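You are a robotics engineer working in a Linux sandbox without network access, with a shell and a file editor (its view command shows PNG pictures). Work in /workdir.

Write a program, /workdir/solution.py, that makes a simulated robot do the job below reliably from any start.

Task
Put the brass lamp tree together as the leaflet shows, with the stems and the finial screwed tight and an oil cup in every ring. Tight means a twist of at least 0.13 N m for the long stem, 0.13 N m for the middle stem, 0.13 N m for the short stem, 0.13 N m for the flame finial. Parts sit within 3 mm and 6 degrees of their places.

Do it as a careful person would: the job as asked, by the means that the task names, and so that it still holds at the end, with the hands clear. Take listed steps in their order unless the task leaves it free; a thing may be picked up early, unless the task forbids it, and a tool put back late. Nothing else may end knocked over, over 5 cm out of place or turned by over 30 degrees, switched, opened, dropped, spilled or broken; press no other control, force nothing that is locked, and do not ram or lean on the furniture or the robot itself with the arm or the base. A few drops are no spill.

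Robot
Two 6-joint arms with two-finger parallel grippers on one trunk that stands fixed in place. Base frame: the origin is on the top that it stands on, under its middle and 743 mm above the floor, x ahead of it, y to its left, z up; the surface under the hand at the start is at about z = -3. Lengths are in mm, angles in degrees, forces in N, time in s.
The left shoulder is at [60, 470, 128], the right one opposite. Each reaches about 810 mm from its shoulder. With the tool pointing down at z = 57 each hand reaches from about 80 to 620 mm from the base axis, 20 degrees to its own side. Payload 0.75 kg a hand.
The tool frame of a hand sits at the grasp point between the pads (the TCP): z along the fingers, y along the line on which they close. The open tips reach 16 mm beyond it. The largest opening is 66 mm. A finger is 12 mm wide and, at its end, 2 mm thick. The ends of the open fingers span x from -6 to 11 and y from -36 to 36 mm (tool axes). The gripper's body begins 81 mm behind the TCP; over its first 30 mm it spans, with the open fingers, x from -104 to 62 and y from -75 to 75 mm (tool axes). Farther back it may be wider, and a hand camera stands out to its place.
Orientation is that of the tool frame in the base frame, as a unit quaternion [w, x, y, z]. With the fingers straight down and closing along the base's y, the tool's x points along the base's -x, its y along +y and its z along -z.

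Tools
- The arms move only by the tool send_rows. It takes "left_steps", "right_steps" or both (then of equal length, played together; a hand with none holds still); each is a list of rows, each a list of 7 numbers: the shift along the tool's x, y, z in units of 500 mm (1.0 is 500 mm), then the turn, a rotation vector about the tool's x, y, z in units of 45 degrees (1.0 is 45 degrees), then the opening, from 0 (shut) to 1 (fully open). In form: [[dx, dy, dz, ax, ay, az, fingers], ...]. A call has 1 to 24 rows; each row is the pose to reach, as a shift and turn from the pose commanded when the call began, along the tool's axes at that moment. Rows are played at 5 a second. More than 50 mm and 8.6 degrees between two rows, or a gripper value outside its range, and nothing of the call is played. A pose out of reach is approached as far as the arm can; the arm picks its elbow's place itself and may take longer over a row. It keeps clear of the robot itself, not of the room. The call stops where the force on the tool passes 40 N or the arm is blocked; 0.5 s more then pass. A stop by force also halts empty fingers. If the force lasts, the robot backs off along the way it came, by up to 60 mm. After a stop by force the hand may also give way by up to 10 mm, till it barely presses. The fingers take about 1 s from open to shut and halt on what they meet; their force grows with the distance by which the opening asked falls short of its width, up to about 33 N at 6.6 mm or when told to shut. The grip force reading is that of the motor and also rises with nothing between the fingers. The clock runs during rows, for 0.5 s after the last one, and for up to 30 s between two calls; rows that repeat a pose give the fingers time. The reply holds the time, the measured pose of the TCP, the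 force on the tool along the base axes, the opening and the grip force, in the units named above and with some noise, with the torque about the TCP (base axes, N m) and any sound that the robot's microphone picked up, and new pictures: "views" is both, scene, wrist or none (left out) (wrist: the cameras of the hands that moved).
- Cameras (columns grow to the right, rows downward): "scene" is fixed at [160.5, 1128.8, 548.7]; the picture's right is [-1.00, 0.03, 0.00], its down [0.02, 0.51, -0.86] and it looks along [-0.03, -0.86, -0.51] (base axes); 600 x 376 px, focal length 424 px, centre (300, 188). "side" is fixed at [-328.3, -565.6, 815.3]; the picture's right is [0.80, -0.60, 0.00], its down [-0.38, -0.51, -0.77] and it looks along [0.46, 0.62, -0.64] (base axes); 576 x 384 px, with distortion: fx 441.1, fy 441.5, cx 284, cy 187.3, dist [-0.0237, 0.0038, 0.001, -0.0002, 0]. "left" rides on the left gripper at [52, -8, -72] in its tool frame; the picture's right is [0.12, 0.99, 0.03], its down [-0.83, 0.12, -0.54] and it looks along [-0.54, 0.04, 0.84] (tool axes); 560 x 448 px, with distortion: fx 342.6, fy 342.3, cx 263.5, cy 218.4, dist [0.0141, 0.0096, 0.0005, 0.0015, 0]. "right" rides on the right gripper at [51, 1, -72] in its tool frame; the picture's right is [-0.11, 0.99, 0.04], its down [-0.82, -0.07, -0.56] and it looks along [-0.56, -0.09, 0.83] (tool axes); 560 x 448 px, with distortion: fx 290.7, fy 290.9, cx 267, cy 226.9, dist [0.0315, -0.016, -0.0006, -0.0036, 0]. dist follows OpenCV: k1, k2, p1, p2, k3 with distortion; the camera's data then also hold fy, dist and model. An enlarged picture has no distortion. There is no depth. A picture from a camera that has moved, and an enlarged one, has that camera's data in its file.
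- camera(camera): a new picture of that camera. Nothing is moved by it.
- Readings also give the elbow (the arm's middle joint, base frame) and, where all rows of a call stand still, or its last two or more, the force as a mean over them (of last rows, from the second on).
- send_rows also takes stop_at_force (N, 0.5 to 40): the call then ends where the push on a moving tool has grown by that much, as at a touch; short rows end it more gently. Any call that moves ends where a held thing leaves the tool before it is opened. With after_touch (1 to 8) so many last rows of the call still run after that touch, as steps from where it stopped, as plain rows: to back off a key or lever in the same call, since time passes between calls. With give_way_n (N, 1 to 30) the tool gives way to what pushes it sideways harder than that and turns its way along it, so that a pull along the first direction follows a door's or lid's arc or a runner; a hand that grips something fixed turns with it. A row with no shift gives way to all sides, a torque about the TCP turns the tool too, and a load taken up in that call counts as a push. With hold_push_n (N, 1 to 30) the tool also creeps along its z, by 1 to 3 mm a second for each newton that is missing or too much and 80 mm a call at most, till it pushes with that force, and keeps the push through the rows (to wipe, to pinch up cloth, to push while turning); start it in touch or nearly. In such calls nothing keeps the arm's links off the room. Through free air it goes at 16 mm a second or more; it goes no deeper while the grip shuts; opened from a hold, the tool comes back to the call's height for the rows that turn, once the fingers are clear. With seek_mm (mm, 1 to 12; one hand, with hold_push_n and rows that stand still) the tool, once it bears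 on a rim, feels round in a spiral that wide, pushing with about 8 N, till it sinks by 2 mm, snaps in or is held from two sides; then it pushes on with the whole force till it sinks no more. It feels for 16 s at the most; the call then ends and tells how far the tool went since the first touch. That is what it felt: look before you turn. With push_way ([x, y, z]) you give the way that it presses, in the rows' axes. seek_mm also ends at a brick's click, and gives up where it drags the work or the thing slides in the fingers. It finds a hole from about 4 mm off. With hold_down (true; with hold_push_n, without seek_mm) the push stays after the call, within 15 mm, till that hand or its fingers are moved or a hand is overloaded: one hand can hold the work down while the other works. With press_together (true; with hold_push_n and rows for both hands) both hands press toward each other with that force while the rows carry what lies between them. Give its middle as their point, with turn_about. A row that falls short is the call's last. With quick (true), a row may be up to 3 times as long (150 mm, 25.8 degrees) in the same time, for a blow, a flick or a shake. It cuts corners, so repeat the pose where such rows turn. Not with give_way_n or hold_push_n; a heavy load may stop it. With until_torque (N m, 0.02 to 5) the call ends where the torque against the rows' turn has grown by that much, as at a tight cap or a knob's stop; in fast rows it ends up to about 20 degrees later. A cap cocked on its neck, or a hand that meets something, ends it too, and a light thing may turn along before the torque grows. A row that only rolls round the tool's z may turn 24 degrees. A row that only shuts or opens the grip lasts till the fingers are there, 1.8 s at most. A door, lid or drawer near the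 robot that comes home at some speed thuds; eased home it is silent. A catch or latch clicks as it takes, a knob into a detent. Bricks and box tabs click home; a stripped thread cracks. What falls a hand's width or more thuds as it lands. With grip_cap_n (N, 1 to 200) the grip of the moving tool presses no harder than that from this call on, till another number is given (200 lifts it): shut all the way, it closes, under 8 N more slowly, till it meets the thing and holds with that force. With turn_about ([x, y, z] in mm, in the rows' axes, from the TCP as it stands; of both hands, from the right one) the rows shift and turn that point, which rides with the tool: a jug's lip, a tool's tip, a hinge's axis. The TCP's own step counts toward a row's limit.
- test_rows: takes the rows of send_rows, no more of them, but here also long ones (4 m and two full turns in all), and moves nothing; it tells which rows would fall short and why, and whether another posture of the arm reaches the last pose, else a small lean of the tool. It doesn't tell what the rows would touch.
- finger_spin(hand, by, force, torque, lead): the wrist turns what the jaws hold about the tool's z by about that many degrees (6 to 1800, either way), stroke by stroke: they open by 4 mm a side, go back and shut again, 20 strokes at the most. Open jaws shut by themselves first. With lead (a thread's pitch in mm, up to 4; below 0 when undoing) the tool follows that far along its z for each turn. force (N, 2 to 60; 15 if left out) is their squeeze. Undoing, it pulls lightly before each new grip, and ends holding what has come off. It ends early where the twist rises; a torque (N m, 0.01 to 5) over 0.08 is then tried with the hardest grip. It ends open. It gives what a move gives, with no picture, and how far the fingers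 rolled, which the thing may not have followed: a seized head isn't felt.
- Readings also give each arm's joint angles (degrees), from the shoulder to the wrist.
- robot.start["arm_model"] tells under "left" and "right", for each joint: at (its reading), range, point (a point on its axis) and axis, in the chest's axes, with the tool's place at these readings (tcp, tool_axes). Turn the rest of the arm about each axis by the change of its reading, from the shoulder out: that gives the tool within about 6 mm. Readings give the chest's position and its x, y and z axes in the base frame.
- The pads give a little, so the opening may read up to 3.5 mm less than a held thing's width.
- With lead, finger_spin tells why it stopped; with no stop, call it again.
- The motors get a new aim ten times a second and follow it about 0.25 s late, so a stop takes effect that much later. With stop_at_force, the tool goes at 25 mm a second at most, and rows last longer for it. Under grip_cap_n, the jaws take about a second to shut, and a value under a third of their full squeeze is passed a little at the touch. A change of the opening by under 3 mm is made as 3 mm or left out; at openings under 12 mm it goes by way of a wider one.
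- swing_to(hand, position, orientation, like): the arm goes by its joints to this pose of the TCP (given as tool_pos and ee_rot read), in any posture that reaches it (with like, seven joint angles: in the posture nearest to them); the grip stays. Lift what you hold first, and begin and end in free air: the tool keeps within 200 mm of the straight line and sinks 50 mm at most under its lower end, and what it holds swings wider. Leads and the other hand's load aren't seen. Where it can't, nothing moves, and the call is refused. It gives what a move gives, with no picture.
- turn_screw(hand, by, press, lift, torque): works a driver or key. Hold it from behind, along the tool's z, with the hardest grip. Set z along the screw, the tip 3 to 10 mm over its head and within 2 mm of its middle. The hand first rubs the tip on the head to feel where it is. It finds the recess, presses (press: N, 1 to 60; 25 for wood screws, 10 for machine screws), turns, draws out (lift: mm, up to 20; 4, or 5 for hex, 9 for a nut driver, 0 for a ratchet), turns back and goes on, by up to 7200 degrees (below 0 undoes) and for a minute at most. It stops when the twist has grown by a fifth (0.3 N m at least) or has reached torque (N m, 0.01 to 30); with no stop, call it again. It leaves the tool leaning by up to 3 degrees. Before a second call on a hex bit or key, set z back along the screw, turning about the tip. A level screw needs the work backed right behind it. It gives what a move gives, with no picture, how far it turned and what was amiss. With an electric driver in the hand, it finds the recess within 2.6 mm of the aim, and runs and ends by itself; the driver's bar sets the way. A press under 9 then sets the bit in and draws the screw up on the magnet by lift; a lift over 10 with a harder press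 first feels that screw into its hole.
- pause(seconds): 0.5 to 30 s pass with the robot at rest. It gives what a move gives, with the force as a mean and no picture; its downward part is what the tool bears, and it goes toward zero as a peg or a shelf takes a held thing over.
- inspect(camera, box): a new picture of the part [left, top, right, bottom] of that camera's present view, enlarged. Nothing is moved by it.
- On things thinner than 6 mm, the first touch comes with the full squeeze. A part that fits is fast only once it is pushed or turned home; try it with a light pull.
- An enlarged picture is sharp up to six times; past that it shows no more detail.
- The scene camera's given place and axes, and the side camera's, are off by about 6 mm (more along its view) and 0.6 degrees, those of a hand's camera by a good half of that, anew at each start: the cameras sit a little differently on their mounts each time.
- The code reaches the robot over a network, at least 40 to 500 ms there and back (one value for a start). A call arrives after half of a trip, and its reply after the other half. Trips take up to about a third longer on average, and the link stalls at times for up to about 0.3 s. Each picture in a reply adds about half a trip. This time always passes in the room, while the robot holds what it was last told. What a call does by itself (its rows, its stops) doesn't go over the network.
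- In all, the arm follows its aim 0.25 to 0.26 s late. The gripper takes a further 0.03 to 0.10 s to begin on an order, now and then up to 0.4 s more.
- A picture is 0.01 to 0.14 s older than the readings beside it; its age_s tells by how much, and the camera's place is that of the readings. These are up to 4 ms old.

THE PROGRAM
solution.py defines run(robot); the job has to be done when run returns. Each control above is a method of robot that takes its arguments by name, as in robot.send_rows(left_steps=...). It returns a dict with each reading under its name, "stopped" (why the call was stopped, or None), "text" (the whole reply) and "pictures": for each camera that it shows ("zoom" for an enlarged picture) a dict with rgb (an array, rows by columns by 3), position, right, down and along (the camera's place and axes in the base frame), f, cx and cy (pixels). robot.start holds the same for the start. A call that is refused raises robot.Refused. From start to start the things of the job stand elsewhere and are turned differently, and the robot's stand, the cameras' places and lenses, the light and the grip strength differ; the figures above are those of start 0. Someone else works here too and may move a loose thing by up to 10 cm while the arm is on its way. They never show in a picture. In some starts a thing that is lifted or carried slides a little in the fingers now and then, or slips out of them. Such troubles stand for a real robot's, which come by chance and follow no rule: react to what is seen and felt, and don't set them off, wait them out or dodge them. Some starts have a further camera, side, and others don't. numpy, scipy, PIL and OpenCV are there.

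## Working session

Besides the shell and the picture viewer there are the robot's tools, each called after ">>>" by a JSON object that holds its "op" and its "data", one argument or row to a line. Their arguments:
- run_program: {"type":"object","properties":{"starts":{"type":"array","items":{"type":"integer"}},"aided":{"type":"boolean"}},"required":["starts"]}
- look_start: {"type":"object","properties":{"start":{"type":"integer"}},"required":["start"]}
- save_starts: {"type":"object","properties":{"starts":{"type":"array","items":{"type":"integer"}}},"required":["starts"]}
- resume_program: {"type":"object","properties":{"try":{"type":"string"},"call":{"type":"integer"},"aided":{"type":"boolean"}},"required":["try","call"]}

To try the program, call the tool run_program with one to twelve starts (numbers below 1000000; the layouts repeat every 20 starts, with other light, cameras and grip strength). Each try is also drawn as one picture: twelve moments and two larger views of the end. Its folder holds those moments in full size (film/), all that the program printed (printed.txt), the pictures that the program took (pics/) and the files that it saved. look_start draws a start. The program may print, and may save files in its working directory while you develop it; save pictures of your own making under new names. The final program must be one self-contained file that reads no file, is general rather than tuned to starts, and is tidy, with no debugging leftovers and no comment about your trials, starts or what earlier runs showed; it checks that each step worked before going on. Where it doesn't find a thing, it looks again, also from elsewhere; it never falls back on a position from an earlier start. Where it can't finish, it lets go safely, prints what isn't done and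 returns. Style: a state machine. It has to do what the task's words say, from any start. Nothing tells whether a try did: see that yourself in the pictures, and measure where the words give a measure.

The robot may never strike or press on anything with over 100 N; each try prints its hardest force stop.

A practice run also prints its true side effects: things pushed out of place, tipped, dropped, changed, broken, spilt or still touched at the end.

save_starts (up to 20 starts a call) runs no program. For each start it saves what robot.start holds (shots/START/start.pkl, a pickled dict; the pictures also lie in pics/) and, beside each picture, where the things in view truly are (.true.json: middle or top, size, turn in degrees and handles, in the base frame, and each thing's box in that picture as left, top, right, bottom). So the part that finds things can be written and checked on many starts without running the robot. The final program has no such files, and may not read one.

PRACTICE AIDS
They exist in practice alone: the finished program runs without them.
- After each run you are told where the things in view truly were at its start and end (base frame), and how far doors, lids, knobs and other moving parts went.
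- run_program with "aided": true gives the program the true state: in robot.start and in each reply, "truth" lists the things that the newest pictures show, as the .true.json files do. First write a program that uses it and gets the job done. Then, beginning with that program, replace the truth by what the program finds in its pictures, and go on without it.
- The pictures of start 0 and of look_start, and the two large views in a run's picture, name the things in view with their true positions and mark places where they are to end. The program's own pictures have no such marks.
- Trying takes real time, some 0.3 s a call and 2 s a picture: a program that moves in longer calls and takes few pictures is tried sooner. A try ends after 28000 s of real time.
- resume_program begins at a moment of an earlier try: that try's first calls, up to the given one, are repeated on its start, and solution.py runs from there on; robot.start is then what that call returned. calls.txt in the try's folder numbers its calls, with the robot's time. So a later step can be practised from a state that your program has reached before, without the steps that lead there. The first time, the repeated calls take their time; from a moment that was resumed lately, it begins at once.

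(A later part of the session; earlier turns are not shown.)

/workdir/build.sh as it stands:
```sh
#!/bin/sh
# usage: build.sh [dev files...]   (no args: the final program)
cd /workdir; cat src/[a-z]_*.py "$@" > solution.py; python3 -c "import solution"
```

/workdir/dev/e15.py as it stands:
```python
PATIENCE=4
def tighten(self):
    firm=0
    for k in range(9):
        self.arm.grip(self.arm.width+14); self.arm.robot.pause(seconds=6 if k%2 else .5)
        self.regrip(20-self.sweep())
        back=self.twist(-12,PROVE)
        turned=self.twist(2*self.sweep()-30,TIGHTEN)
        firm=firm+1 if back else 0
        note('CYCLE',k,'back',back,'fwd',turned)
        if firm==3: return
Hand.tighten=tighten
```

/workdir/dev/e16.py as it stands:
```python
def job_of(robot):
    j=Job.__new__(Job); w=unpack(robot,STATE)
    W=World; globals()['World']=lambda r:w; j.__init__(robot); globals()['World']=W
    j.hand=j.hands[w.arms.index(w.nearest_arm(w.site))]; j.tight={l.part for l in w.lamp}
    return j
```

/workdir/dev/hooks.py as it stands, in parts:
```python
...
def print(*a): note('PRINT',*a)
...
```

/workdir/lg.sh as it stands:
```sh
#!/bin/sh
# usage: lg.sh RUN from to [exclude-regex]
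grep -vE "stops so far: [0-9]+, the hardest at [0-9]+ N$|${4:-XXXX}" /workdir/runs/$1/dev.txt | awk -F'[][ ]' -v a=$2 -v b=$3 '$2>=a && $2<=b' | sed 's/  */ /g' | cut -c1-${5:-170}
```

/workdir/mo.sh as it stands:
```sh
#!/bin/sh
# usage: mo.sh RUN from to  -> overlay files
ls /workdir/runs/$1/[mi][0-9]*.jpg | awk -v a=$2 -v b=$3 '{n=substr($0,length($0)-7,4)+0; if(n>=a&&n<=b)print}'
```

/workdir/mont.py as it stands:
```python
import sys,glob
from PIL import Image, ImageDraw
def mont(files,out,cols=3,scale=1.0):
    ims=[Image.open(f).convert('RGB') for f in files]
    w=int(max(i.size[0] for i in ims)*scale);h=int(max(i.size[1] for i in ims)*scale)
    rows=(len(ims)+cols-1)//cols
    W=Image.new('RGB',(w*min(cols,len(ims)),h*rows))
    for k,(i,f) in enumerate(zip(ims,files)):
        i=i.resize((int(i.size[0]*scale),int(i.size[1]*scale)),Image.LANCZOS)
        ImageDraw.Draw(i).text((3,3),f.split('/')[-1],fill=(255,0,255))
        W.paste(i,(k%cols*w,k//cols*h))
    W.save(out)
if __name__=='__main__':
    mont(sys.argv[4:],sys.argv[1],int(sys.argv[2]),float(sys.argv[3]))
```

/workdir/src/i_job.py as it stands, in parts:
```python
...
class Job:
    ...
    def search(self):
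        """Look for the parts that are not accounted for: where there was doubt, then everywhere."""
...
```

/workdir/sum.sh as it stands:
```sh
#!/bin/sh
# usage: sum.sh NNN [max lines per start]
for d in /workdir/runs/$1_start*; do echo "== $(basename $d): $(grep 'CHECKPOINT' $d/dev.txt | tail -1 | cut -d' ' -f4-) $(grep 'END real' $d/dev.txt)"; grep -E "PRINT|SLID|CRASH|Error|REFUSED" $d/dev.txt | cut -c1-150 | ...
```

View /workdir/pics/m1.png

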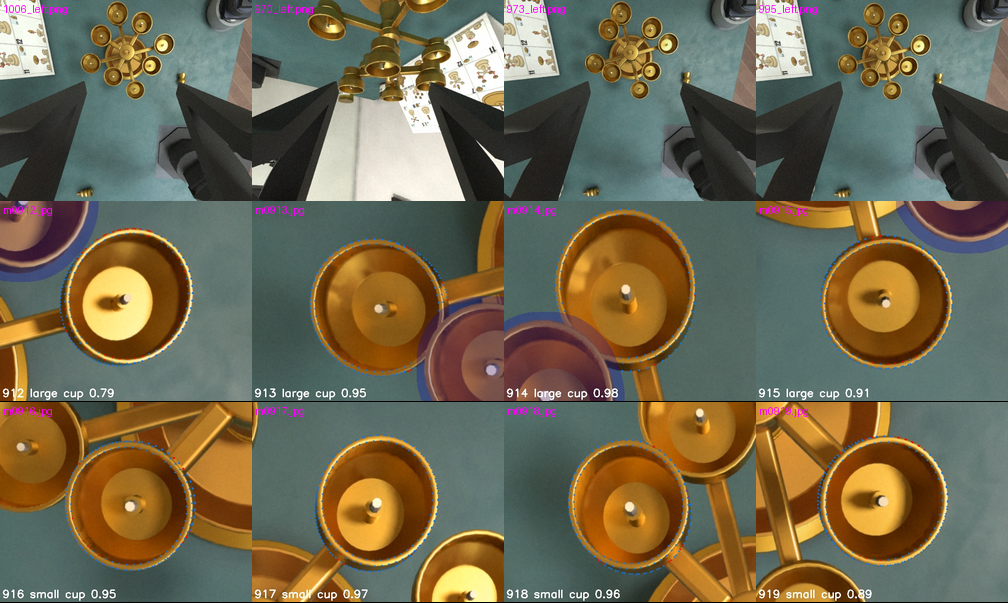

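```bash
cd /workdir && ./build.sh dev/hooks.py dev/e15.py
```

```text
(no output)
```

>>> {"op": "run_program", "data": {
  "starts": [100,101,102,104,106,107,108,109],
  "aided": true
}}

```text
start 100: the program ran to its end; ended at 1998 s after 1344 calls; force stops 0; side effects: none; picture: runs/028_start100/film.png
truly, at the start (base frame, mm): lamp foot middle [239.0, 145.0, 35.0], turned -100.0 degrees; drip dish middle [218.0, 295.0, 5.0], turned -81.0 degrees; lamp collar middle [70.0, -115.0, 5.0], turned 73.0 degrees; large lamp cross middle [278.0, 475.0, 3.0], turned -111.0 degrees; large oil cup middle [152.0, 635.0, 11.0], turned 38.0 degrees; large oil cup middle [253.0, -220.0, 11.0], turned -114.0 degrees; large oil cup middle [416.0, 515.0, 11.0], turned -126.0 degrees; large oil cup middle [366.0, -55.0, 11.0], turned -13.0 degrees; small lamp cross middle [238.0, -21.0, 3.0], turned -30.0 degrees; small oil cup middle [377.0, -304.0, 11.0], turned -123.0 degrees; small oil cup middle [427.0, 142.0, 11.0], turned 165.0 degrees; small oil cup middle [372.0, -176.0, 11.0], turned 172.0 degrees; small oil cup middle [315.0, -289.0, 11.0], turned -38.0 degrees; crown dish middle [137.0, -196.0, 3.0], turned 41.0 degrees; long stem middle [460.0, -185.0, 14.0], turned -160.0 degrees; middle stem middle [429.0, 246.0, 12.0], turned 171.0 degrees
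truly, at the end (base frame, mm): lamp foot middle [238.0, 148.0, 35.0], turned -98.0 degrees; drip dish middle [239.0, 148.0, 40.0], turned -34.0 degrees; lamp collar middle [239.0, 147.0, 54.0], turned 38.0 degrees; large lamp cross middle [238.0, 148.0, 134.0], turned 28.0 degrees; large oil cup middle [278.0, 73.0, 145.0], turned 100.0 degrees; large oil cup middle [312.0, 187.0, 145.0], turned 172.0 degrees; large oil cup middle [198.0, 221.0, 145.0], turned -157.0 degrees; large oil cup middle [164.0, 108.0, 145.0], turned -91.0 degrees; small lamp cross middle [238.0, 148.0, 199.0], turned -15.0 degrees; small oil cup middle [377.0, -304.0, 11.0], turned -123.0 degrees; small oil cup middle [252.0, 198.0, 210.0], turned 135.0 degrees; small oil cup middle [372.0, -176.0, 11.0], turned 172.0 degrees; small oil cup middle [275.0, 138.0, 48.0], turned 174.0 degrees; crown dish middle [137.0, -196.0, 3.0], turned 41.0 degrees; long stem middle [238.0, 148.0, 106.0], turned -143.0 degrees; middle stem middle [238.0, 148.0, 177.0], turned 16.0 degrees

start 101: the program ran to its end; ended at 2288 s after 1342 calls; force stops 0; side effects: none; picture: runs/028_start101/film.png
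truly, at the start (base frame, mm): lamp foot middle [259.0, 30.0, 29.0], turned -107.0 degrees; drip dish middle [249.0, 254.0, -1.0], turned -90.0 degrees; lamp collar middle [253.0, -293.0, -1.0], turned 59.0 degrees; large lamp cross middle [256.0, 368.0, -3.0], turned -46.0 degrees; large oil cup middle [438.0, -118.0, 5.0], turned -109.0 degrees; large oil cup middle [373.0, -321.0, 5.0], turned -22.0 degrees; large oil cup middle [311.0, -437.0, 5.0], turned 39.0 degrees; large oil cup middle [396.0, 171.0, 5.0], turned 108.0 degrees; small lamp cross middle [287.0, -148.0, -3.0], turned -43.0 degrees; small oil cup middle [116.0, -203.0, 5.0], turned 59.0 degrees; small oil cup middle [175.0, 603.0, 5.0], turned 162.0 degrees; small oil cup middle [140.0, 89.0, 5.0], turned -102.0 degrees; small oil cup middle [240.0, -378.0, 5.0], turned 26.0 degrees; crown dish middle [451.0, -270.0, -3.0], turned -1.0 degrees; long stem middle [422.0, -5.0, 8.0], turned 75.0 degrees; middle stem middle [446.0, 148.0, 7.0], turned 85.0 degrees
truly, at the end (base frame, mm):

start 102: the program ran to its end; ended at 2917 s after 1475 calls; force stops 0; side effects: none; picture: runs/028_start102/film.png
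truly, at the start (base frame, mm): lamp foot middle [270.0, -15.0, 29.0], turned -80.0 degrees; drip dish middle [254.0, 157.0, -1.0], turned -53.0 degrees; lamp collar middle [436.0, -84.0, -1.0], turned -74.0 degrees; large lamp cross middle [270.0, 276.0, -4.0], turned -44.0 degrees; large oil cup middle [218.0, -459.0, 4.0], turned 73.0 degrees; large oil cup middle [382.0, -195.0, 4.0], turned -178.0 degrees; large oil cup middle [437.0, -414.0, 4.0], turned 18.0 degrees; large oil cup middle [385.0, 34.0, 4.0], turned 50.0 degrees; small lamp cross middle [262.0, -172.0, -4.0], turned -28.0 degrees; small oil cup middle [473.0, -495.0, 4.0], turned -64.0 degrees; small oil cup middle [293.0, -474.0, 4.0], turned -124.0 degrees; small oil cup middle [227.0, 470.0, 4.0], turned 110.0 degrees; small oil cup middle [296.0, 437.0, 4.0], turned -120.0 degrees; crown dish middle [157.0, -321.0, -4.0], turned -17.0 degrees; long stem middle [256.0, -402.0, 7.0], turned -19.0 degrees; middle stem middle [427.0, -257.0, 6.0], turned 16.0 degrees
truly, at the end (base frame, mm): lamp foot middle [192.0, -69.0, 29.0], turned -81.0 degrees; drip dish middle [191.0, -69.0, 33.0], turned -79.0 degrees; lamp collar middle [191.0, -69.0, 48.0], turned -137.0 degrees; large lamp cross middle [192.0, -69.0, 127.0], turned -93.0 degrees; large oil cup middle [187.0, -152.0, 138.0], turned 143.0 degrees; large oil cup middle [275.0, -73.0, 138.0], turned 25.0 degrees; large oil cup middle [111.0, -63.0, 141.0], turned 0.0 degrees; large oil cup middle [197.0, 15.0, 138.0], turned 18.0 degrees; small lamp cross middle [170.0, -47.0, 146.0], turned -173.0 degrees; small oil cup middle [473.0, -495.0, 4.0], turned -64.0 degrees; small oil cup middle [293.0, -474.0, 4.0], turned -124.0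 degrees; small oil cup middle [227.0, 470.0, 4.0], turned 110.0 degrees; small oil cup middle [296.0, 437.0, 4.0], turned -120.0 degrees; crown dish middle [157.0, -321.0, -4.0], turned -17.0 degrees; long stem middle [192.0, -69.0, 99.0], turned 29.0 degrees; middle stem middle [192.0, -69.0, 170.0], turned -72.0 degrees

start 104: the program ran to its end; ended at 2297 s after 1533 calls; force stops 0; side effects: lt finial is still touched; picture: runs/028_start104/film.png
truly, at the start (base frame, mm): lamp foot middle [274.0, 2.0, 25.0], turned -84.0 degrees; drip dish middle [259.0, 175.0, -3.0], turned -106.0 degrees; lamp collar middle [213.0, -385.0, -3.0], turned -111.0 degrees; large lamp cross middle [344.0, 321.0, -5.0], turned -54.0 degrees; large oil cup middle [50.0, -325.0, 2.0], turned -133.0 degrees; large oil cup middle [202.0, 516.0, 2.0], turned -26.0 degrees; large oil cup middle [421.0, 50.0, 2.0], turned 122.0 degrees; large oil cup middle [258.0, -277.0, 2.0], turned 58.0 degrees; small lamp cross middle [275.0, -144.0, -5.0], turned -34.0 degrees; small oil cup middle [33.0, -150.0, 2.0], turned -50.0 degrees; small oil cup middle [400.0, -201.0, 2.0], turned 19.0 degrees; small oil cup middle [403.0, -99.0, 2.0], turned 125.0 degrees; small oil cup middle [434.0, 128.0, 2.0], turned -123.0 degrees; crown dish middle [25.0, -213.0, -5.0], turned 135.0 degrees; long stem middle [443.0, -63.0, 5.0], turned 161.0 degrees; middle stem middle [484.0, -337.0, 4.0], turned 113.0 degrees
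truly, at the end (base frame, mm): lamp foot middle [225.0, 51.0, 25.0], turned -81.0 degrees; drip dish middle [225.0, 51.0, 30.0], turned 61.0 degrees; lamp collar middle [225.0, 51.0, 43.0], turned 146.0 degrees; large lamp cross middle [225.0, 51.0, 118.0], turned -91.0 degrees; large oil cup middle [147.0, 52.0, 128.0], turned 71.0 degrees; large oil cup middle [226.0, 129.0, 128.0], turned -130.0 degrees; large oil cup middle [303.0, 51.0, 128.0], turned 34.0 degrees; large oil cup middle [224.0, -26.0, 128.0], turned 78.0 degrees; small lamp cross middle [225.0, 51.0, 178.0], turned -50.0 degrees; small oil cup middle [193.0, 88.0, 188.0], turned 132.0 degrees; small oil cup middle [188.0, 19.0, 188.0], turned 14.0 degrees; small oil cup middle [256.0, 14.0, 188.0], turned 178.0 degrees; small oil cup middle [262.0, 82.0, 188.0], turned -174.0 degrees; crown dish middle [225.0, 51.0, 225.0], turned -36.0 degrees; long stem middle [225.0, 51.0, 91.0], turned 131.0 degrees; middle stem middle [225.0, 51.0, 157.0], turned -154.0 degrees

start 106: the program ran to its end; ended at 1438 s after 755 calls; force stops 1, the hardest at 42 N; side effects: none; picture: runs/028_start106/film.png
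truly, at the start (base frame, mm): lamp foot middle [291.0, -49.0, 36.0], turned -79.0 degrees; drip dish middle [282.0, 168.0, 5.0], turned -65.0 degrees; lamp collar middle [183.0, 5.0, 5.0], turned 96.0 degrees; large lamp cross middle [281.0, 295.0, 2.0], turned -36.0 degrees; large oil cup middle [465.0, 204.0, 10.0], turned 173.0 degrees; large oil cup middle [377.0, 478.0, 10.0], turned -116.0 degrees; large oil cup middle [456.0, -143.0, 10.0], turned -130.0 degrees; large oil cup middle [189.0, -501.0, 10.0], turned -29.0 degrees; small lamp cross middle [255.0, -225.0, 2.0], turned 105.0 degrees; small oil cup middle [452.0, 21.0, 10.0], turned 137.0 degrees; small oil cup middle [59.0, -323.0, 10.0], turned 22.0 degrees; small oil cup middle [368.0, -373.0, 10.0], turned 124.0 degrees; small oil cup middle [459.0, -231.0, 10.0], turned 30.0 degrees; crown dish middle [321.0, -493.0, 2.0], turned 126.0 degrees; long stem middle [65.0, -210.0, 14.0], turned 54.0 degrees; middle stem middle [421.0, -467.0, 12.0], turned 176.0 degrees
truly, at the end (base frame, mm): lamp foot middle [302.0, -131.0, 36.0], turned -83.0 degrees; drip dish middle [302.0, -131.0, 41.0], turned -10.0 degrees; lamp collar middle [302.0, -132.0, 56.0], turned 63.0 degrees; large lamp cross middle [302.0, -131.0, 140.0], turned -95.0 degrees; large oil cup middle [465.0, 204.0, 10.0], turned 173.0 degrees; large oil cup middle [215.0, -123.0, 144.0], turned -51.0 degrees; large oil cup middle [276.0, -224.0, 10.0], turned -174.0 degrees; large oil cup middle [309.0, -45.0, 142.0], turned -112.0 degrees; small lamp cross middle [444.0, -601.0, 2.0], turned 0.0 degrees; small oil cup middle [452.0, 21.0, 10.0], turned 137.0 degrees; small oil cup middle [59.0, -323.0, 10.0], turned 22.0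 degrees; small oil cup middle [368.0, -373.0, 10.0], turned 124.0 degrees; small oil cup middle [459.0, -231.0, 10.0], turned 30.0 degrees; crown dish middle [321.0, -493.0, 2.0], turned 126.0 degrees; long stem middle [302.0, -131.0, 109.0], turned 151.0 degrees; middle stem middle [421.0, -467.0, 12.0], turned 176.0 degrees

start 107: the program ran to its end; ended at 2372 s after 1879 calls; force stops 0; side effects: none; picture: runs/028_start107/film.png
truly, at the start (base frame, mm): lamp foot middle [271.0, 127.0, 34.0], turned -101.0 degrees; drip dish middle [259.0, 296.0, 4.0], turned -128.0 degrees; lamp collar middle [176.0, -192.0, 4.0], turned -150.0 degrees; large lamp cross middle [459.0, 408.0, 2.0], turned -99.0 degrees; large oil cup middle [392.0, -341.0, 10.0], turned -60.0 degrees; large oil cup middle [446.0, 630.0, 10.0], turned -9.0 degrees; large oil cup middle [102.0, -143.0, 10.0], turned 164.0 degrees; large oil cup middle [305.0, -164.0, 10.0], turned 28.0 degrees; small lamp cross middle [228.0, -5.0, 2.0], turned -69.0 degrees; small oil cup middle [423.0, 265.0, 10.0], turned -165.0 degrees; small oil cup middle [20.0, -95.0, 10.0], turned 62.0 degrees; small oil cup middle [219.0, 668.0, 10.0], turned 131.0 degrees; small oil cup middle [34.0, -291.0, 10.0], turned 19.0 degrees; crown dish middle [298.0, -286.0, 2.0], turned -83.0 degrees; long stem middle [359.0, 49.0, 13.0], turned -111.0 degrees; middle stem middle [351.0, -70.0, 12.0], turned 6.0 degrees
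truly, at the end (base frame, mm): lamp foot middle [268.0, 132.0, 34.0], turned -99.0 degrees; drip dish middle [269.0, 132.0, 39.0], turned -94.0 degrees; lamp collar middle [268.0, 132.0, 53.0], turned 79.0 degrees; large lamp cross middle [268.0, 132.0, 132.0], turned -95.0 degrees; large oil cup middle [261.0, 49.0, 143.0], turned -28.0 degrees; large oil cup middle [186.0, 139.0, 143.0], turned -163.0 degrees; large oil cup middle [351.0, 125.0, 143.0], turned -87.0 degrees; large oil cup middle [275.0, 215.0, 143.0], turned 23.0 degrees; small lamp cross middle [268.0, 132.0, 197.0], turned -55.0 degrees; small oil cup middle [311.0, 162.0, 208.0], turned 28.0 degrees; small oil cup middle [239.0, 175.0, 208.0], turned -3.0 degrees; small oil cup middle [225.0, 103.0, 208.0], turned -160.0 degrees; small oil cup middle [298.0, 89.0, 208.0], turned -126.0 degrees; crown dish middle [268.0, 132.0, 247.0], turned -26.0 degrees; long stem middle [268.0, 132.0, 104.0], turned 165.0 degrees; middle stem middle [268.0, 132.0, 175.0], turned -95.0 degrees

start 108: the program ran to its end; ended at 1384 s after 1061 calls; force stops 0; side effects: none; picture: runs/028_start108/film.png
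truly, at the start (base frame, mm): lamp foot middle [255.0, 42.0, 34.0], turned -101.0 degrees; drip dish middle [298.0, 178.0, 5.0], turned -102.0 degrees; lamp collar middle [168.0, -323.0, 5.0], turned 112.0 degrees; large lamp cross middle [255.0, 378.0, 3.0], turned -38.0 degrees; large oil cup middle [310.0, -242.0, 11.0], turned -26.0 degrees; large oil cup middle [251.0, -463.0, 11.0], turned 44.0 degrees; large oil cup middle [411.0, 130.0, 11.0], turned -54.0 degrees; large oil cup middle [396.0, -320.0, 11.0], turned 3.0 degrees; small lamp cross middle [212.0, -134.0, 3.0], turned -48.0 degrees; small oil cup middle [458.0, 0.0, 11.0], turned 45.0 degrees; small oil cup middle [32.0, 125.0, 11.0], turned -166.0 degrees; small oil cup middle [349.0, -195.0, 11.0], turned -140.0 degrees; small oil cup middle [358.0, -276.0, 11.0], turned -91.0 degrees; crown dish middle [299.0, -343.0, 3.0], turned 63.0 degrees; long stem middle [104.0, 120.0, 13.0], turned -142.0 degrees; middle stem middle [327.0, -47.0, 12.0], turned -100.0 degrees
truly, at the end (base frame, mm): lamp foot middle [231.0, 72.0, 34.0], turned -100.0 degrees; drip dish middle [231.0, 71.0, 39.0], turned -136.0 degrees; lamp collar middle [231.0, 71.0, 53.0], turned -155.0 degrees; large lamp cross middle [231.0, 71.0, 129.0], turned 107.0 degrees; large oil cup middle [154.0, 48.0, 140.0], turned -84.0 degrees; large oil cup middle [254.0, -6.0, 140.0], turned 114.0 degrees; large oil cup middle [208.0, 148.0, 140.0], turned -51.0 degrees; large oil cup middle [308.0, 94.0, 140.0], turned -146.0 degrees; small lamp cross middle [231.0, 71.0, 191.0], turned 57.0 degrees; small oil cup middle [458.0, 0.0, 11.0], turned 45.0 degrees; small oil cup middle [190.0, 98.0, 202.0], turned 103.0 degrees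; small oil cup middle [349.0, -195.0, 11.0], turned -140.0 degrees; small oil cup middle [358.0, -276.0, 11.0], turned -91.0 degrees; crown dish middle [299.0, -343.0, 3.0], turned 63.0 degrees; long stem middle [231.0, 72.0, 102.0], turned 68.0 degrees; middle stem middle [231.0, 72.0, 170.0], turned 111.0 degrees

start 109: the program ran to its end; ended at 2002 s after 1508 calls; force stops 0; side effects: lt finial is still touched; picture: runs/028_start109/film.png
truly, at the start (base frame, mm): lamp foot middle [309.0, -175.0, 36.0], turned -103.0 degrees; drip dish middle [113.0, -295.0, 6.0], turned -100.0 degrees; lamp collar middle [303.0, -539.0, 6.0], turned -26.0 degrees; large lamp cross middle [270.0, 149.0, 4.0], turned -49.0 degrees; large oil cup middle [548.0, -449.0, 11.0], turned -104.0 degrees; large oil cup middle [497.0, -374.0, 11.0], turned -130.0 degrees; large oil cup middle [449.0, -139.0, 11.0], turned 74.0 degrees; large oil cup middle [203.0, -617.0, 11.0], turned -20.0 degrees; small lamp cross middle [411.0, -7.0, 4.0], turned 138.0 degrees; small oil cup middle [307.0, -345.0, 11.0], turned 61.0 degrees; small oil cup middle [340.0, -289.0, 11.0], turned -28.0 degrees; small oil cup middle [324.0, -632.0, 11.0], turned 69.0 degrees; small oil cup middle [171.0, -127.0, 11.0], turned 127.0 degrees; crown dish middle [407.0, -416.0, 4.0], turned 99.0 degrees; long stem middle [498.0, -211.0, 14.0], turned 74.0 degrees; middle stem middle [407.0, -615.0, 13.0], turned -129.0 degrees
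truly, at the end (base frame, mm): lamp foot middle [307.0, -181.0, 36.0], turned -107.0 degrees; drip dish middle [307.0, -180.0, 41.0], turned -101.0 degrees; lamp collar middle [307.0, -180.0, 55.0], turned 38.0 degrees; large lamp cross middle [307.0, -181.0, 135.0], turned -29.0 degrees; large oil cup middle [235.0, -140.0, 146.0], turned 14.0 degrees; large oil cup middle [348.0, -108.0, 146.0], turned 110.0 degrees; large oil cup middle [267.0, -254.0, 146.0], turned 59.0 degrees; large oil cup middle [380.0, -221.0, 146.0], turned -82.0 degrees; small lamp cross middle [307.0, -181.0, 199.0], turned 15.0 degrees; small oil cup middle [357.0, -167.0, 210.0], turned -107.0 degrees; small oil cup middle [294.0, -130.0, 210.0], turned -41.0 degrees; small oil cup middle [257.0, -194.0, 210.0], turned 91.0 degrees; small oil cup middle [320.0, -231.0, 210.0], turned 23.0 degrees; crown dish middle [307.0, -181.0, 250.0], turned 12.0 degrees; long stem middle [307.0, -181.0, 106.0], turned 41.0 degrees; middle stem middle [307.0, -181.0, 177.0], turned -21.0 degrees
```

```bash
cd /workdir && ./sum.sh 028 9 | cut -c1-130
```

```text
== 028_start100: ON 12 small cup [1344 t1998] END real 2483.24 cpu 64.21
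[907 t1165] PRINT Trouble: the small cross is not where it was
[975 t1286] SLID small cup [ 1.8  2.9 -9.3  0.2 14.9  0.2]
[989 t1309] PRINT Trouble: the small cup did not stay on the lamp
[1118 t1588] PRINT Trouble: not found: small cup
[1224 t1768] PRINT Trouble: not found: small cup
[1343 t1994] PRINT Trouble: not found: small cup
[1344 t1998] PRINT Not done: small cup small cup small cup short stem crown dish finial
== 028_start101: ON 11 small cross [1342 t2288] END real 2779.81 cpu 54.91
[163 t265] SLID collar [ 0.7  0.   1.6  0.1  6.  -0. ]
[497 t770] SLID finial [ 1.3 -0.5  1.2 -0.3  4.7 -0.2]
[566 t905] SLID large cup [ 0.3  0.1  3.2 -0.2  4.   0. ]
[937 t1459] SLID small cross [-0.2  0.   4.8 -0.1  1.8 -0.4]
[938 t1459] PRINT Trouble: the right arm cannot reach that far
[1009 t1593] PRINT Trouble: the left arm was stopped: stopped in row 6 (left hand): the held thing left the tool; the commanded po
[1128 t1838] PRINT Trouble: not found: small cup
[1259 t2092] PRINT Trouble: not found: small cup
[1341 t2282] PRINT Trouble: the left arm did not get where it was sent
== 028_start102: ON 10 middle stem [1475 t2917] END real 3561.52 cpu 68.66
[552 t954] PRINT Trouble: the left arm did not get where it was sent
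[565 t984] PRINT Trouble: the small cross is not where it was
[1051 t1858] PRINT Trouble: the small cross did not stay on the lamp
[1197 t2235] PRINT Trouble: not found: small cross
[1317 t2520] PRINT Trouble: not found: small cross
[1474 t2912] PRINT Trouble: not found: small cross
[1475 t2917] PRINT Not done: small cross small cup small cup small cup small cup short stem crown dish finial
== 028_start104: ON 17 crown dish [1533 t2297] END real 3537.45 cpu 41.28
[132 t209] SLID drip dish [-1.8 -0.   2.4  0.3 -0.1 -0. ]
[157 t262] PRINT Trouble: the fingers missed the collar
[170 t285] PRINT Trouble: the fingers missed the collar
[182 t309] PRINT Trouble: the fingers missed the collar
[1099 t1694] SLID short stem [-0.7 -0.1  0.3  0.2 -4.1 -0.4]
[1529 t2289] PRINT Trouble: the finial sits askew in the fingers
[1530 t2290] PRINT Trouble: the left arm cannot reach that far
[1531 t2291] PRINT Trouble: the left arm cannot reach that far
[1532 t2293] PRINT Trouble: the left arm cannot reach that far
== 028_start106: ON 7 large cup [755 t1438] END real 1656.55 cpu 36.77
[145 t272] PRINT Trouble: the foot is not where it was
[625 t1168] SLID large cup [-10.3  -1.   -5.8   2.1 -33.2   0.9]
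[628 t1180] SLID large cup [-0.1  0.6 -2.2 -0.9 -4.3 -1.6]
[633 t1191] PRINT Trouble: the right arm was stopped: stopped in row 6 (right hand): the force on the tool passed its limit at 42 
[693 t1313] PRINT Trouble: the large cup is not seated
[718 t1366] PRINT Trouble: the large cup is not seated
[736 t1400] PRINT Trouble: the large cup is not seated
[754 t1433] PRINT Trouble: the large cup is not seated
[755 t1438] PRINT Not done: large cup large cup middle stem small cross small cup small cup small cup small cup short stem crown d
== 028_start107: ON 18 finial [1879 t2372] END real 4284.94 cpu 67.93
[1001 t1354] PRINT Trouble: the left arm cannot reach that far
[1002 t1356] PRINT Trouble: the left arm cannot reach that far
[1879 t2372] PRINT Done.
== 028_start108: ON 11 small cross [1061 t1384] END real 1887.94 cpu 41.49
[157 t196] PRINT Trouble: the fingers missed the collar
[963 t1238] SLID small cross [ 1.8 -0.1 -3.   0.3  0.7 -0.3]
[1002 t1296] PRINT Trouble: the small cup is not seated
[1020 t1322] PRINT Trouble: the small cup is not seated
[1039 t1349] PRINT Trouble: the small cup is not seated
[1060 t1380] PRINT Trouble: the small cup is not seated
[1061 t1384] PRINT Not done: small cup small cup small cup small cup short stem crown dish finial
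== 028_start109: ON 17 crown dish [1508 t2002] END real 3015.32 cpu 48.16
[820 t1077] SLID small cross [-0.4 -0.   3.1  0.4 -0.4 -2.7]
[1308 t1716] SLID finial [ 1.5 -1.9 -2.1  3.4  1.  -0.1]
[1325 t1738] PRINT Trouble: the finial sits askew in the fingers
[1392 t1833] PRINT Trouble: the finial sits askew in the fingers
[1442 t1904] PRINT Trouble: the finial sits askew in the fingers
[1506 t1995] PRINT Trouble: the finial sits askew in the fingers
[1508 t2002] PRINT Not done: finial
```

```bash
cd /workdir && cat > dev/tw.py <<'E'
import re,sys,glob
for d in sorted(glob.glob(f'/workdir/runs/{sys.argv[1]}_start*')):
    print('==',d[-3:],end=''); cur=None
    for l in open(d+'/dev.txt'):
        if 'CAUGHT' in l: print('\n ',l.split()[0],l.split()[-1][0],end=' ')
        m=re.search(r'TWIST (\w+).* (fwd|back) (\d+) idle (\S+) (.*) walk.* w (\S+) (.*)',l)
        if m:
            v=[int(x) for x in m[5].split()]; T=dict(x.split(':') for x in m[7].split())
            if m[2]=='back': print('b%d'%max(v),end='')
            elif v[-1]>23: print('/f%s(%s)'%(m[3],','.join(T.get(k,'') for k in {'long':['lste'],'middle':['lste','lcro','mste'],'short':['lcro','mste','scro'],'finial':['lcro','mste','scro']}[m[1]])),end=' ')
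            else: print('~',end='')
        if 'HEADINGS' in l: print('H',*l.split()[3:5],end=' ')
    print()
E
python3 dev/tw.py 028
```

```text
== 100
  [221 T ~~/f7(-45) b4/f17(-142) b39/f1(-142) b44/f1(-142) b38/f1(-142) 
  [586 T ~~~/f7(-142,30,18) b12/f5(-142,30,17) b23/f2(-142,30,18) b7/f5(-142,29,16) b19/f3(-143,29,15) b26/f1(-143,29,17) b15/f3(-143,29,18) b11/f5(-143,28,16) b18/f1(-143,28,17) b12/f5(-143,28,16) H 28.20 lfoo:-98 
== 101
  [220 T ~~/f10(131) b1/f10(91) b4/f14(35) b5/f14(-22) b32/f1(-23) b43/f1(-23) b39/f1(-23) 
  [664 T ~~~/f12(-23,-68,-155) b17/f1(-23,-68,-155) b15/f4(-23,-69,-158) b30/f1(-23,-68,-159) b28/f1(-23,-68,-159) b32/f1(-23,-68,-159) H 21.30 lfoo:-98 
== 102
  [227 T ~~~/f25(119) b9/f3(118) b26/f1(117) b11/f3(118) b25/f1(117) b3/f2(118) b20/f1(117) b21/f1(118) b27/f1(115) 
  [755 T ~~~~/f14(27,-95,-74) b18/f2(30,-93,-72) b17/f2(30,-92,-71) b16/f2(29,-93,-72) H 85.91 lfoo:-81 
== 104
  [257 T ~~/f29(131) b36/f1(131) b40/f1(131) b38/f1(131) 
  [626 T ~~/f17(131,-89,-149) b16/f2(131,-89,-147) b11/f4(131,-89,-150) b21/f3(131,-89,-150) b20/f3(131,-89,-149) b9/f4(131,-89,-148) b12/f5(131,-89,-150) b18/f3(131,-90,-150) b20/f3(131,-90,-150) b17/f3(131,-90,-150) H 0.82 lfoo:-81 H 0.80 46.19 
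  [1130 T ~~~/f24(-90,-151,-46) b12/f4(-90,-153,-48) b17/f2(-90,-154,-49) b14/f4(-90,-154,-49) b23/f2(-90,-154,-49) b18/f2(-91,-154,-49) b23/f2(-91,-154,-50) H 0.01 40.82 
== 106
  [358 T ~/f24(-106) b4/f20(151) b39/f1(151) b43/f1(151) b40/f1(151) 
== 107
  [234 T ~~/f24(164) b40/f1(164) b36/f1(164) b19/f1(164) 
  [635 T ~~/f10(164,-95,-92) b13/f2(164,-95,-91) b10/f3(164,-95,-90) b12/f4(164,-95,-94) b25/f1(164,-95,-91) b15/f3(164,-95,-90) b9/f4(164,-95,-93) b25/f1(164,-95,-91) b17/f1(164,-95,-91) b9/f3(164,-95,-90) H 85.27 lfoo:-99 H 85.33 42.64 H 85.37 40.73 
  [1125 T ~~~/f15(-95,-92,-52) b18/f1(-95,-93,-52) b18/f1(-95,-93,-52) b22/f1(-95,-93,-53) H 85.34 37.34 
  [1451 T ~~~~~~~/f3(-95,-95,-55) b21/f1(-95,-95,-55) b20/f1(-95,-95,-55) b14/f3(-95,-95,-55) b20/f1(-95,-95,-55) b19/f1(-95,-95,-55) b17/f1(-95,-95,-55) H 85.18 34.67 
== 108
  [258 T ~~/f15(147) b0/f4(145) b3/f15(91) b3/f1(100) b6/f3(97) b5/f3(107) b15/f3(106) b3/f9(76) b30/f1(76) b5/f4(77) 
  [749 T ~~/f18(69,108,114) b20/f1(68,107,112) b19/f1(68,107,112) b19/f1(68,107,111) H 17.88 lfoo:-100 
== 109
  [216 T ~/f28(-165) b0/f2(-163) b4/f12(116) b0/f18(41) b52/f1(41) b53/f1(41) b52/f1(41) 
  [615 T ~~/f18(41,-29,-20) b21/f1(41,-29,-20) b18/f1(41,-29,-19) b20/f1(41,-29,-19) H 61.30 lfoo:-107 H 61.32 17.98 
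  [968 T ~/f30(-29,-19,18) b13/f3(-29,-20,16) b12/f3(-29,-20,16) b18/f2(-29,-21,16) b16/f4(-29,-21,16) b14/f4(-29,-21,16) b20/f2(-29,-21,15) b16/f2(-29,-21,15) b15/f4(-29,-21,15) b15/f4(-29,-21,15) H 60.99 14.76 
```

```bash
cd /workdir && t(){ grep "TWIST $2" runs/028_start$1/dev.txt | sed -E 's/^\[[0-9]+ t([0-9]+)\] TWIST [a-z]+ ?(stem)? /\1 /; s/ lfoo:-?[0-9]+//; s/  */ /g; s/idle 0//' | awk '{printf "%s%s",$0,($2=="back"?" | ":"\n")}' | sed -E 's/walk \[[^]]*\] w [0-9.]+ ([^|]*\|) [0-9]+/\1/' | cut -c1-190 | tail -$3; }; echo 108; t 108 long 10; echo 102; t 102 long 10; echo 109; t 109 long 7; echo 104; t 104 long 4; echo 100; t 100 long 5; echo 101 mid; t 101 middle 6 | sed 's/lste:-23 lcro:-6.//g'; echo 107 mid; t 107 middle 10 | sed 's/lste:164 lcro:-95//g'
```

```text
108
523 fwd 15 .12 3 1 3 3 4 -1 -1 2 7 12 21 29 walk [ 0.1 -0. 0. ] w 27.30 lste:147
535 back 2 .12 0 -1 lste:159 | fwd 4 .12 3 13 16 33 walk [ 0.2 0.2 -0. ] w 27.30 lste:145
558 back 2 .13 2 3 lste:158 | fwd 15 .13 0 6 0 16 4 7 6 17 22 18 20 44 walk [ 0.6 -2. 0.2] w 27.30 lste:91
581 back 2 .13 3 0 lste:102 | fwd 1 .13 28 walk [ 0. 0. -0.1] w 27.30 lste:100
598 back 3 .13 6 0 6 lste:115 | fwd 3 .13 2 1 25 walk [-0. -0.2 0.1] w 27.30 lste:97
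614 back 3 .13 5 2 2 lste:113 | fwd 3 .13 21 24 28 walk [ 0.1 -0.2 -0.2] w 27.30 lste:107
636 back 3 .13 15 -3 1 lste:132 | fwd 3 .13 0 -1 38 walk [-0. 0.1 0.1] w 27.30 lste:106
651 back 2 .13 3 1 lste:117 | fwd 9 .13 3 8 2 22 18 11 9 6 32 walk [-0.3 0. 0. ] w 27.30 lste:76
672 back 1 .13 30 lste:76 | fwd 1 .13 36 walk [ 0. 0. -0.1] w 27.30 lste:76
689 back 3 .14 5 5 3 lste:91 | fwd 4 .14 5 6 11 25 walk [ 0. 0.2 -0.3] w 27.30 lste:77
102
675 fwd 40 .13 2 3 -3 -3 3 0 1 -2 -1 0 -2 -4 walk [-0.3 -0.5 0.9] w 28.50 lste:-58
726 fwd 25 .13 1 0 0 -4 -2 2 0 2 6 14 21 32 walk [ 0.3 -0.1 0.4] w 28.50 lste:119
745 back 3 .13 9 -1 -3 lste:133 | fwd 3 .13 5 24 33 walk [-0.1 0.1 -0.1] w 28.10 lste:118
769 back 1 .13 26 lste:119 | fwd 1 .13 29 walk [-0. -0. -0.] w 28.10 lste:117
787 back 2 .13 3 11 lste:128 | fwd 3 .13 17 23 33 walk [0. 0. 0.] w 28.10 lste:118
813 back 1 .13 25 lste:119 | fwd 1 .13 30 walk [ 0. -0. -0.1] w 28.10 lste:117
833 back 2 .13 3 3 lste:129 | fwd 2 .13 4 27 walk [-0.1 0.1 0. ] w 28.10 lste:118
854 back 1 .13 20 lste:119 | fwd 1 .13 38 walk [-0. -0.3 0.3] w 28.10 lste:117
869 back 1 .13 21 lste:120 | fwd 1 .13 35 walk [-0.1 0.1 -0. ] w 28.10 lste:118
889 back 1 .13 27 lste:118 | fwd 1 .13 38 walk [-0.1 0. 0. ] w 28.10 lste:115
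109
430 fwd 28 .12 2 5 -5 -2 -5 -1 1 -2 -5 10 16 25 walk [0.3 0.1 0.5] w 28.30 lste:-165
441 back 2 .12 0 -2 lste:-153 | fwd 2 .12 -3 26 walk [-0.1 0.2 -0. ] w 28.30 lste:-163
458 back 2 .12 4 -3 lste:-152 | fwd 12 .12 1 12 2 -2 -2 15 3 0 0 5 -1 25 walk [-0.8 0.5 0.6] w 28.30 lste:116
479 back 2 .12 0 -3 lste:128 | fwd 18 .12 6 8 11 5 5 5 20 24 10 19 22 31 walk [-0.5 0. 0.5] w 28.50 lste:41
509 back 1 .12 52 lste:41 | fwd 1 .12 38 walk [-0. -0. 0.] w 28.30 lste:41
519 back 1 .12 53 lste:41 | fwd 1 .12 57 walk [-0.2 -0. 0.1] w 26.20 lste:41
538 back 1 .12 52 lste:41 | fwd 1 .12 45 walk [-0.2 -0. 0.1] w 28.30 lste:41
104
622 fwd 29 .13 0 1 1 2 1 2 -4 3 5 2 20 29 walk [-0.2 -0. 1.2] w 26.40 lste:131
638 back 1 .13 36 lste:131 | fwd 1 .13 38 walk [0.3 0. 0.2] w 26.40 lste:131
664 back 1 .13 40 lste:131 | fwd 1 .13 41 walk [0.3 0. 0.1] w 26.40 lste:131
679 back 1 .13 38 lste:131 | fwd 1 .13 43 walk [ 0.2 -0.1 -0.1] w 26.50 lste:131
100
446 fwd 7 .10 1 6 4 5 3 19 29 walk [ 0.2 -0.4 0.1] w 28.60 lste:-45
456 back 2 .11 3 4 lste:-33 | fwd 17 .11 8 2 3 3 2 0 0 0 6 13 20 47 walk [-0. 0.4 0.7] w 28.60 lste:-142
489 back 1 .11 39 lste:-142 | fwd 1 .11 31 walk [-0.5 -0.1 0.1] w 28.60 lste:-142
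499 back 1 .11 44 lste:-142 | fwd 1 .11 38 walk [-0.2 0. -0. ] w 28.90 lste:-142
520 back 1 .11 38 lste:-142 | fwd 1 .11 35 walk [0.1 0.1 0. ] w 28.60 lste:-142
101 mid
1322 fwd 12 .12 3 -1 2 4 5 0 1 3 -2 6 17 27 walk [-1.2 1.2 0.1] w 25.50  mste:-155
1336 back 1 .12 17  mste:-153 | fwd 1 .12 28 walk [ 0. -0. -0.] w 25.50  mste:-155
1357 back 3 .12 15 3 5  mste:-140 | fwd 4 .12 1 13 23 37 walk [ 0. 0.2 -0. ] w 25.50  mste:-158
1373 back 1 .12 30  mste:-156 | fwd 1 .12 36 walk [ 0. -0. -0.1] w 25.50  mste:-159
1403 back 1 .12 28  mste:-158 | fwd 1 .12 40 walk [-0.2 0. -0.1] w 25.50  mste:-159
1418 back 1 .12 32  mste:-158 | fwd 1 .12 43 walk [ 0. -0. -0.] w 25.50  mste:-159
107 mid
1042 fwd 10 .14 -3 1 1 1 2 1 1 0 4 30 walk [-0. 0. 0.2] w 26.20  mste:-92
1059 back 3 .14 13 8 2  mste:-80 | fwd 2 .14 0 28 walk [-0. -0. 0.] w 26.20  mste:-91
1078 back 3 .14 10 1 -1  mste:-75 | fwd 3 .14 1 11 25 walk [-0. 0.1 -0. ] w 25.80  mste:-90
1091 back 3 .14 12 1 1  mste:-75 | fwd 4 .14 0 9 21 39 walk [ 0.1 -0.1 0.1] w 26.20  mste:-94
1109 back 1 .14 25  mste:-91 | fwd 1 .14 28 walk [-0. 0. -0.] w 26.20  mste:-91
1122 back 3 .14 15 1 0  mste:-76 | fwd 3 .14 1 8 25 walk [-0. 0.1 -0. ] w 25.80  mste:-90
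1142 back 3 .14 9 3 0  mste:-75 | fwd 4 .14 -1 10 19 34 walk [-0.1 -0.1 0.1] w 25.80  mste:-93
1158 back 1 .14 25  mste:-90 | fwd 1 .14 25 walk [-0. 0. -0.] w 26.20  mste:-91
1176 back 1 .14 17  mste:-88 | fwd 1 .14 29 walk [ 0.1 -0. 0. ] w 25.80  mste:-91
1188 back 3 .14 9 1 -3  mste:-75 | fwd 3 .14 2 11 24 walk [-0. 0. -0.] w 26.20  mste:-90
```

```bash
cd /workdir
./lg.sh 028_start104 150 160 "XXX" 140; ./lg.sh 028_start104 183 196 "move" 140; grep -h -A12 "PICK.*collar" runs/028_start*/dev.txt | grep "in hand" | awk '{print $NF}' | uniq | tr '\n' ' '; grep -h SITE runs/028*/dev.txt | awk '{for(i=1;i<NF;i++)if($i=="scale")printf "%s ",$(i+1)}'; echo; ./lg.sh 028_start109 1296 1326 "move" 140
```

```text
[150 t245] STATE check
[151 t245] match left drip dish 0.91 at [231.3 51. 22.9] off [-0.7 -0. 0.1 -0. -0.2 0. ]
[151 t245] CHECKPOINT ON 2 drip dish
[152 t251] move l 1 [230. 517. 290.] err [ 1. -0.2 -1.6] dq [-0.09 0.2 0.19 -0.07 -0.22 -0.11] F [5.0, 0.2, 4.0] w 66.00
[152 t251] PICK right collar 0 [ 220.5 -380.3 72.5] cost 13.65 leans 10 10 to [231.3 51. 36.5] FINAL
[153 t256] move r 1 [ 225.8 -385.1 57.6] err [ 0.8 -0. -0.4] dq [ 0.1 -0.08 0.11 -0.15 -0.43 0.2 ] F [2.4, -1.1, 3.0] w 66.00
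[154 t256] match right collar 0.89 at [ 220.5 -380.3 -10.2] off [ 0.3 -1.3 0.4 -0.4 0.2 0. ]
[155 t258] move r 3 [ 221.6 -381.9 24.6] err [-0.2 -0.2 2.2] dq [-0.09 -0.53 -0.11 -0.05 0.57 0.16] F [1.6, 0.1, 5.4] w 50.00
[156 t261] move r 2 [ 219.5 -380. 8.8] err [-0.8 0.7 0.2] dq [ 0.1 0.06 -0.07 0.21 0.26 -0.18] F [2.9, 0.7, 2.8] w 50.00
[157 t262] PRINT Trouble: the fingers missed the collar
[157 t262] STATE recover
[159 t266] move r 4 [ 224.8 -385.5 57.4] err [-0.7 -0.5 -0.9] dq [-0.07 0.24 0.03 -0.03 0.11 -0.09] F [-1.7, -1.1, -5.3] w 45.90
[160 t268] STATE search
[185 t314] STATE search
[188 t318] identify collar 0 [ 218.5 -383.1 -64.3] 0.91 0.92
[188 t318] PICK right collar 0 [ 218.7 -382.9 -64.3] cost 12.24 leans 10 10 to [231.3 51. 36.5] FINAL
[190 t321] match right collar 0.92 at [ 218.7 -382.9 -9.8] off [ 0.3 -0.3 -0.1 -0.4 1. 0. ]
32.60 34.60 31.60 35.20 34.60 32.20 34.60 98.91 95.67 97.99 91.98 102.05 102.09 98.12 94.90 98.86 
[1301 t1712] PRESS finial rise 15.1 [-0.1 -0.3 16.3] -> [-3. -1.6 11. ] F [-2.6, -3.3, 6.3]
[1304 t1716] match right finial 0.75 at [ 290. -178.5 294.9] off [ 1.7 1.5 2.7 3. -1.8 0. ]
[1305 t1716] match right finial 0.45 at [ 293.2 -179.4 294.9] off [ 2.3 -1.9 -0.4 0.3 -1.7 0.2]
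[1306 t1716] match right finial 0.50 at [ 286.8 -177.6 295.6] off [ 0.5 0.7 3.5 0.9 -1. -0.2]
[1307 t1716] match right finial 0.32 at [ 296.6 -180.3 295.7] off [ 5. -7.1 -2. -2.4 2.6 -1.4]
[1308 t1716] match right finial 0.39 at [ 283.7 -176.8 297.1] off [ 0.3 1.4 3.1 0.4 0.4 -0.1]
[1308 t1716] in hand [ 2.7 -0.7 1.3] axis [ -1.9 3.4 -57.2] w 22.30
[1308 t1716] SLID finial [ 1.5 -1.9 -2.1 3.4 1. -0.1]
[1309 t1716] match right crown dish 0.80 at [ 303.7 -181.9 243.1] off [-0.1 0.3 1.3 0.8 0.6 -0. ]
[1310 t1716] match right crown dish 0.71 at [ 303.6 -181.6 244.2] off [ 0.2 -0. 0.6 0.2 -0.5 -0. ]
[1316 t1727] PRESS finial rise 15.1 [-0.5 -0.1 14.1] -> [ 1.2 0.5 11. ] F [-0.7, -1.1, 4.8]
[1319 t1731] match right finial 0.93 at [ 288.9 -178.3 295.4] off [-0.5 0.1 -0.8 1.3 -1.3 0. ]
[1319 t1731] in hand [ 2.3 -0.4 2.4] axis [ -2.8 5. -57. ] w 22.30
[1320 t1731] match right crown dish 0.80 at [ 303.6 -181.9 243.1] off [-0.1 0.3 1.3 0.9 0.2 -0. ]
[1321 t1731] match right crown dish 0.75 at [ 303.5 -181.7 244.2] off [ 0.2 -0.1 0.8 -0.5 -2.4 -0. ]
[1325 t1738] PRINT Trouble: the finial sits askew in the fingers
[1325 t1738] STATE recover
```

```bash
cd /workdir && python3 mont.py pics/m1.png 5 0.4 $(./mo.sh 028_start104 148 196) $(./mo.sh 028_start109 1290 1326) $(./mo.sh 028_start104 1515 1529)
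```

```text
(no output)
```

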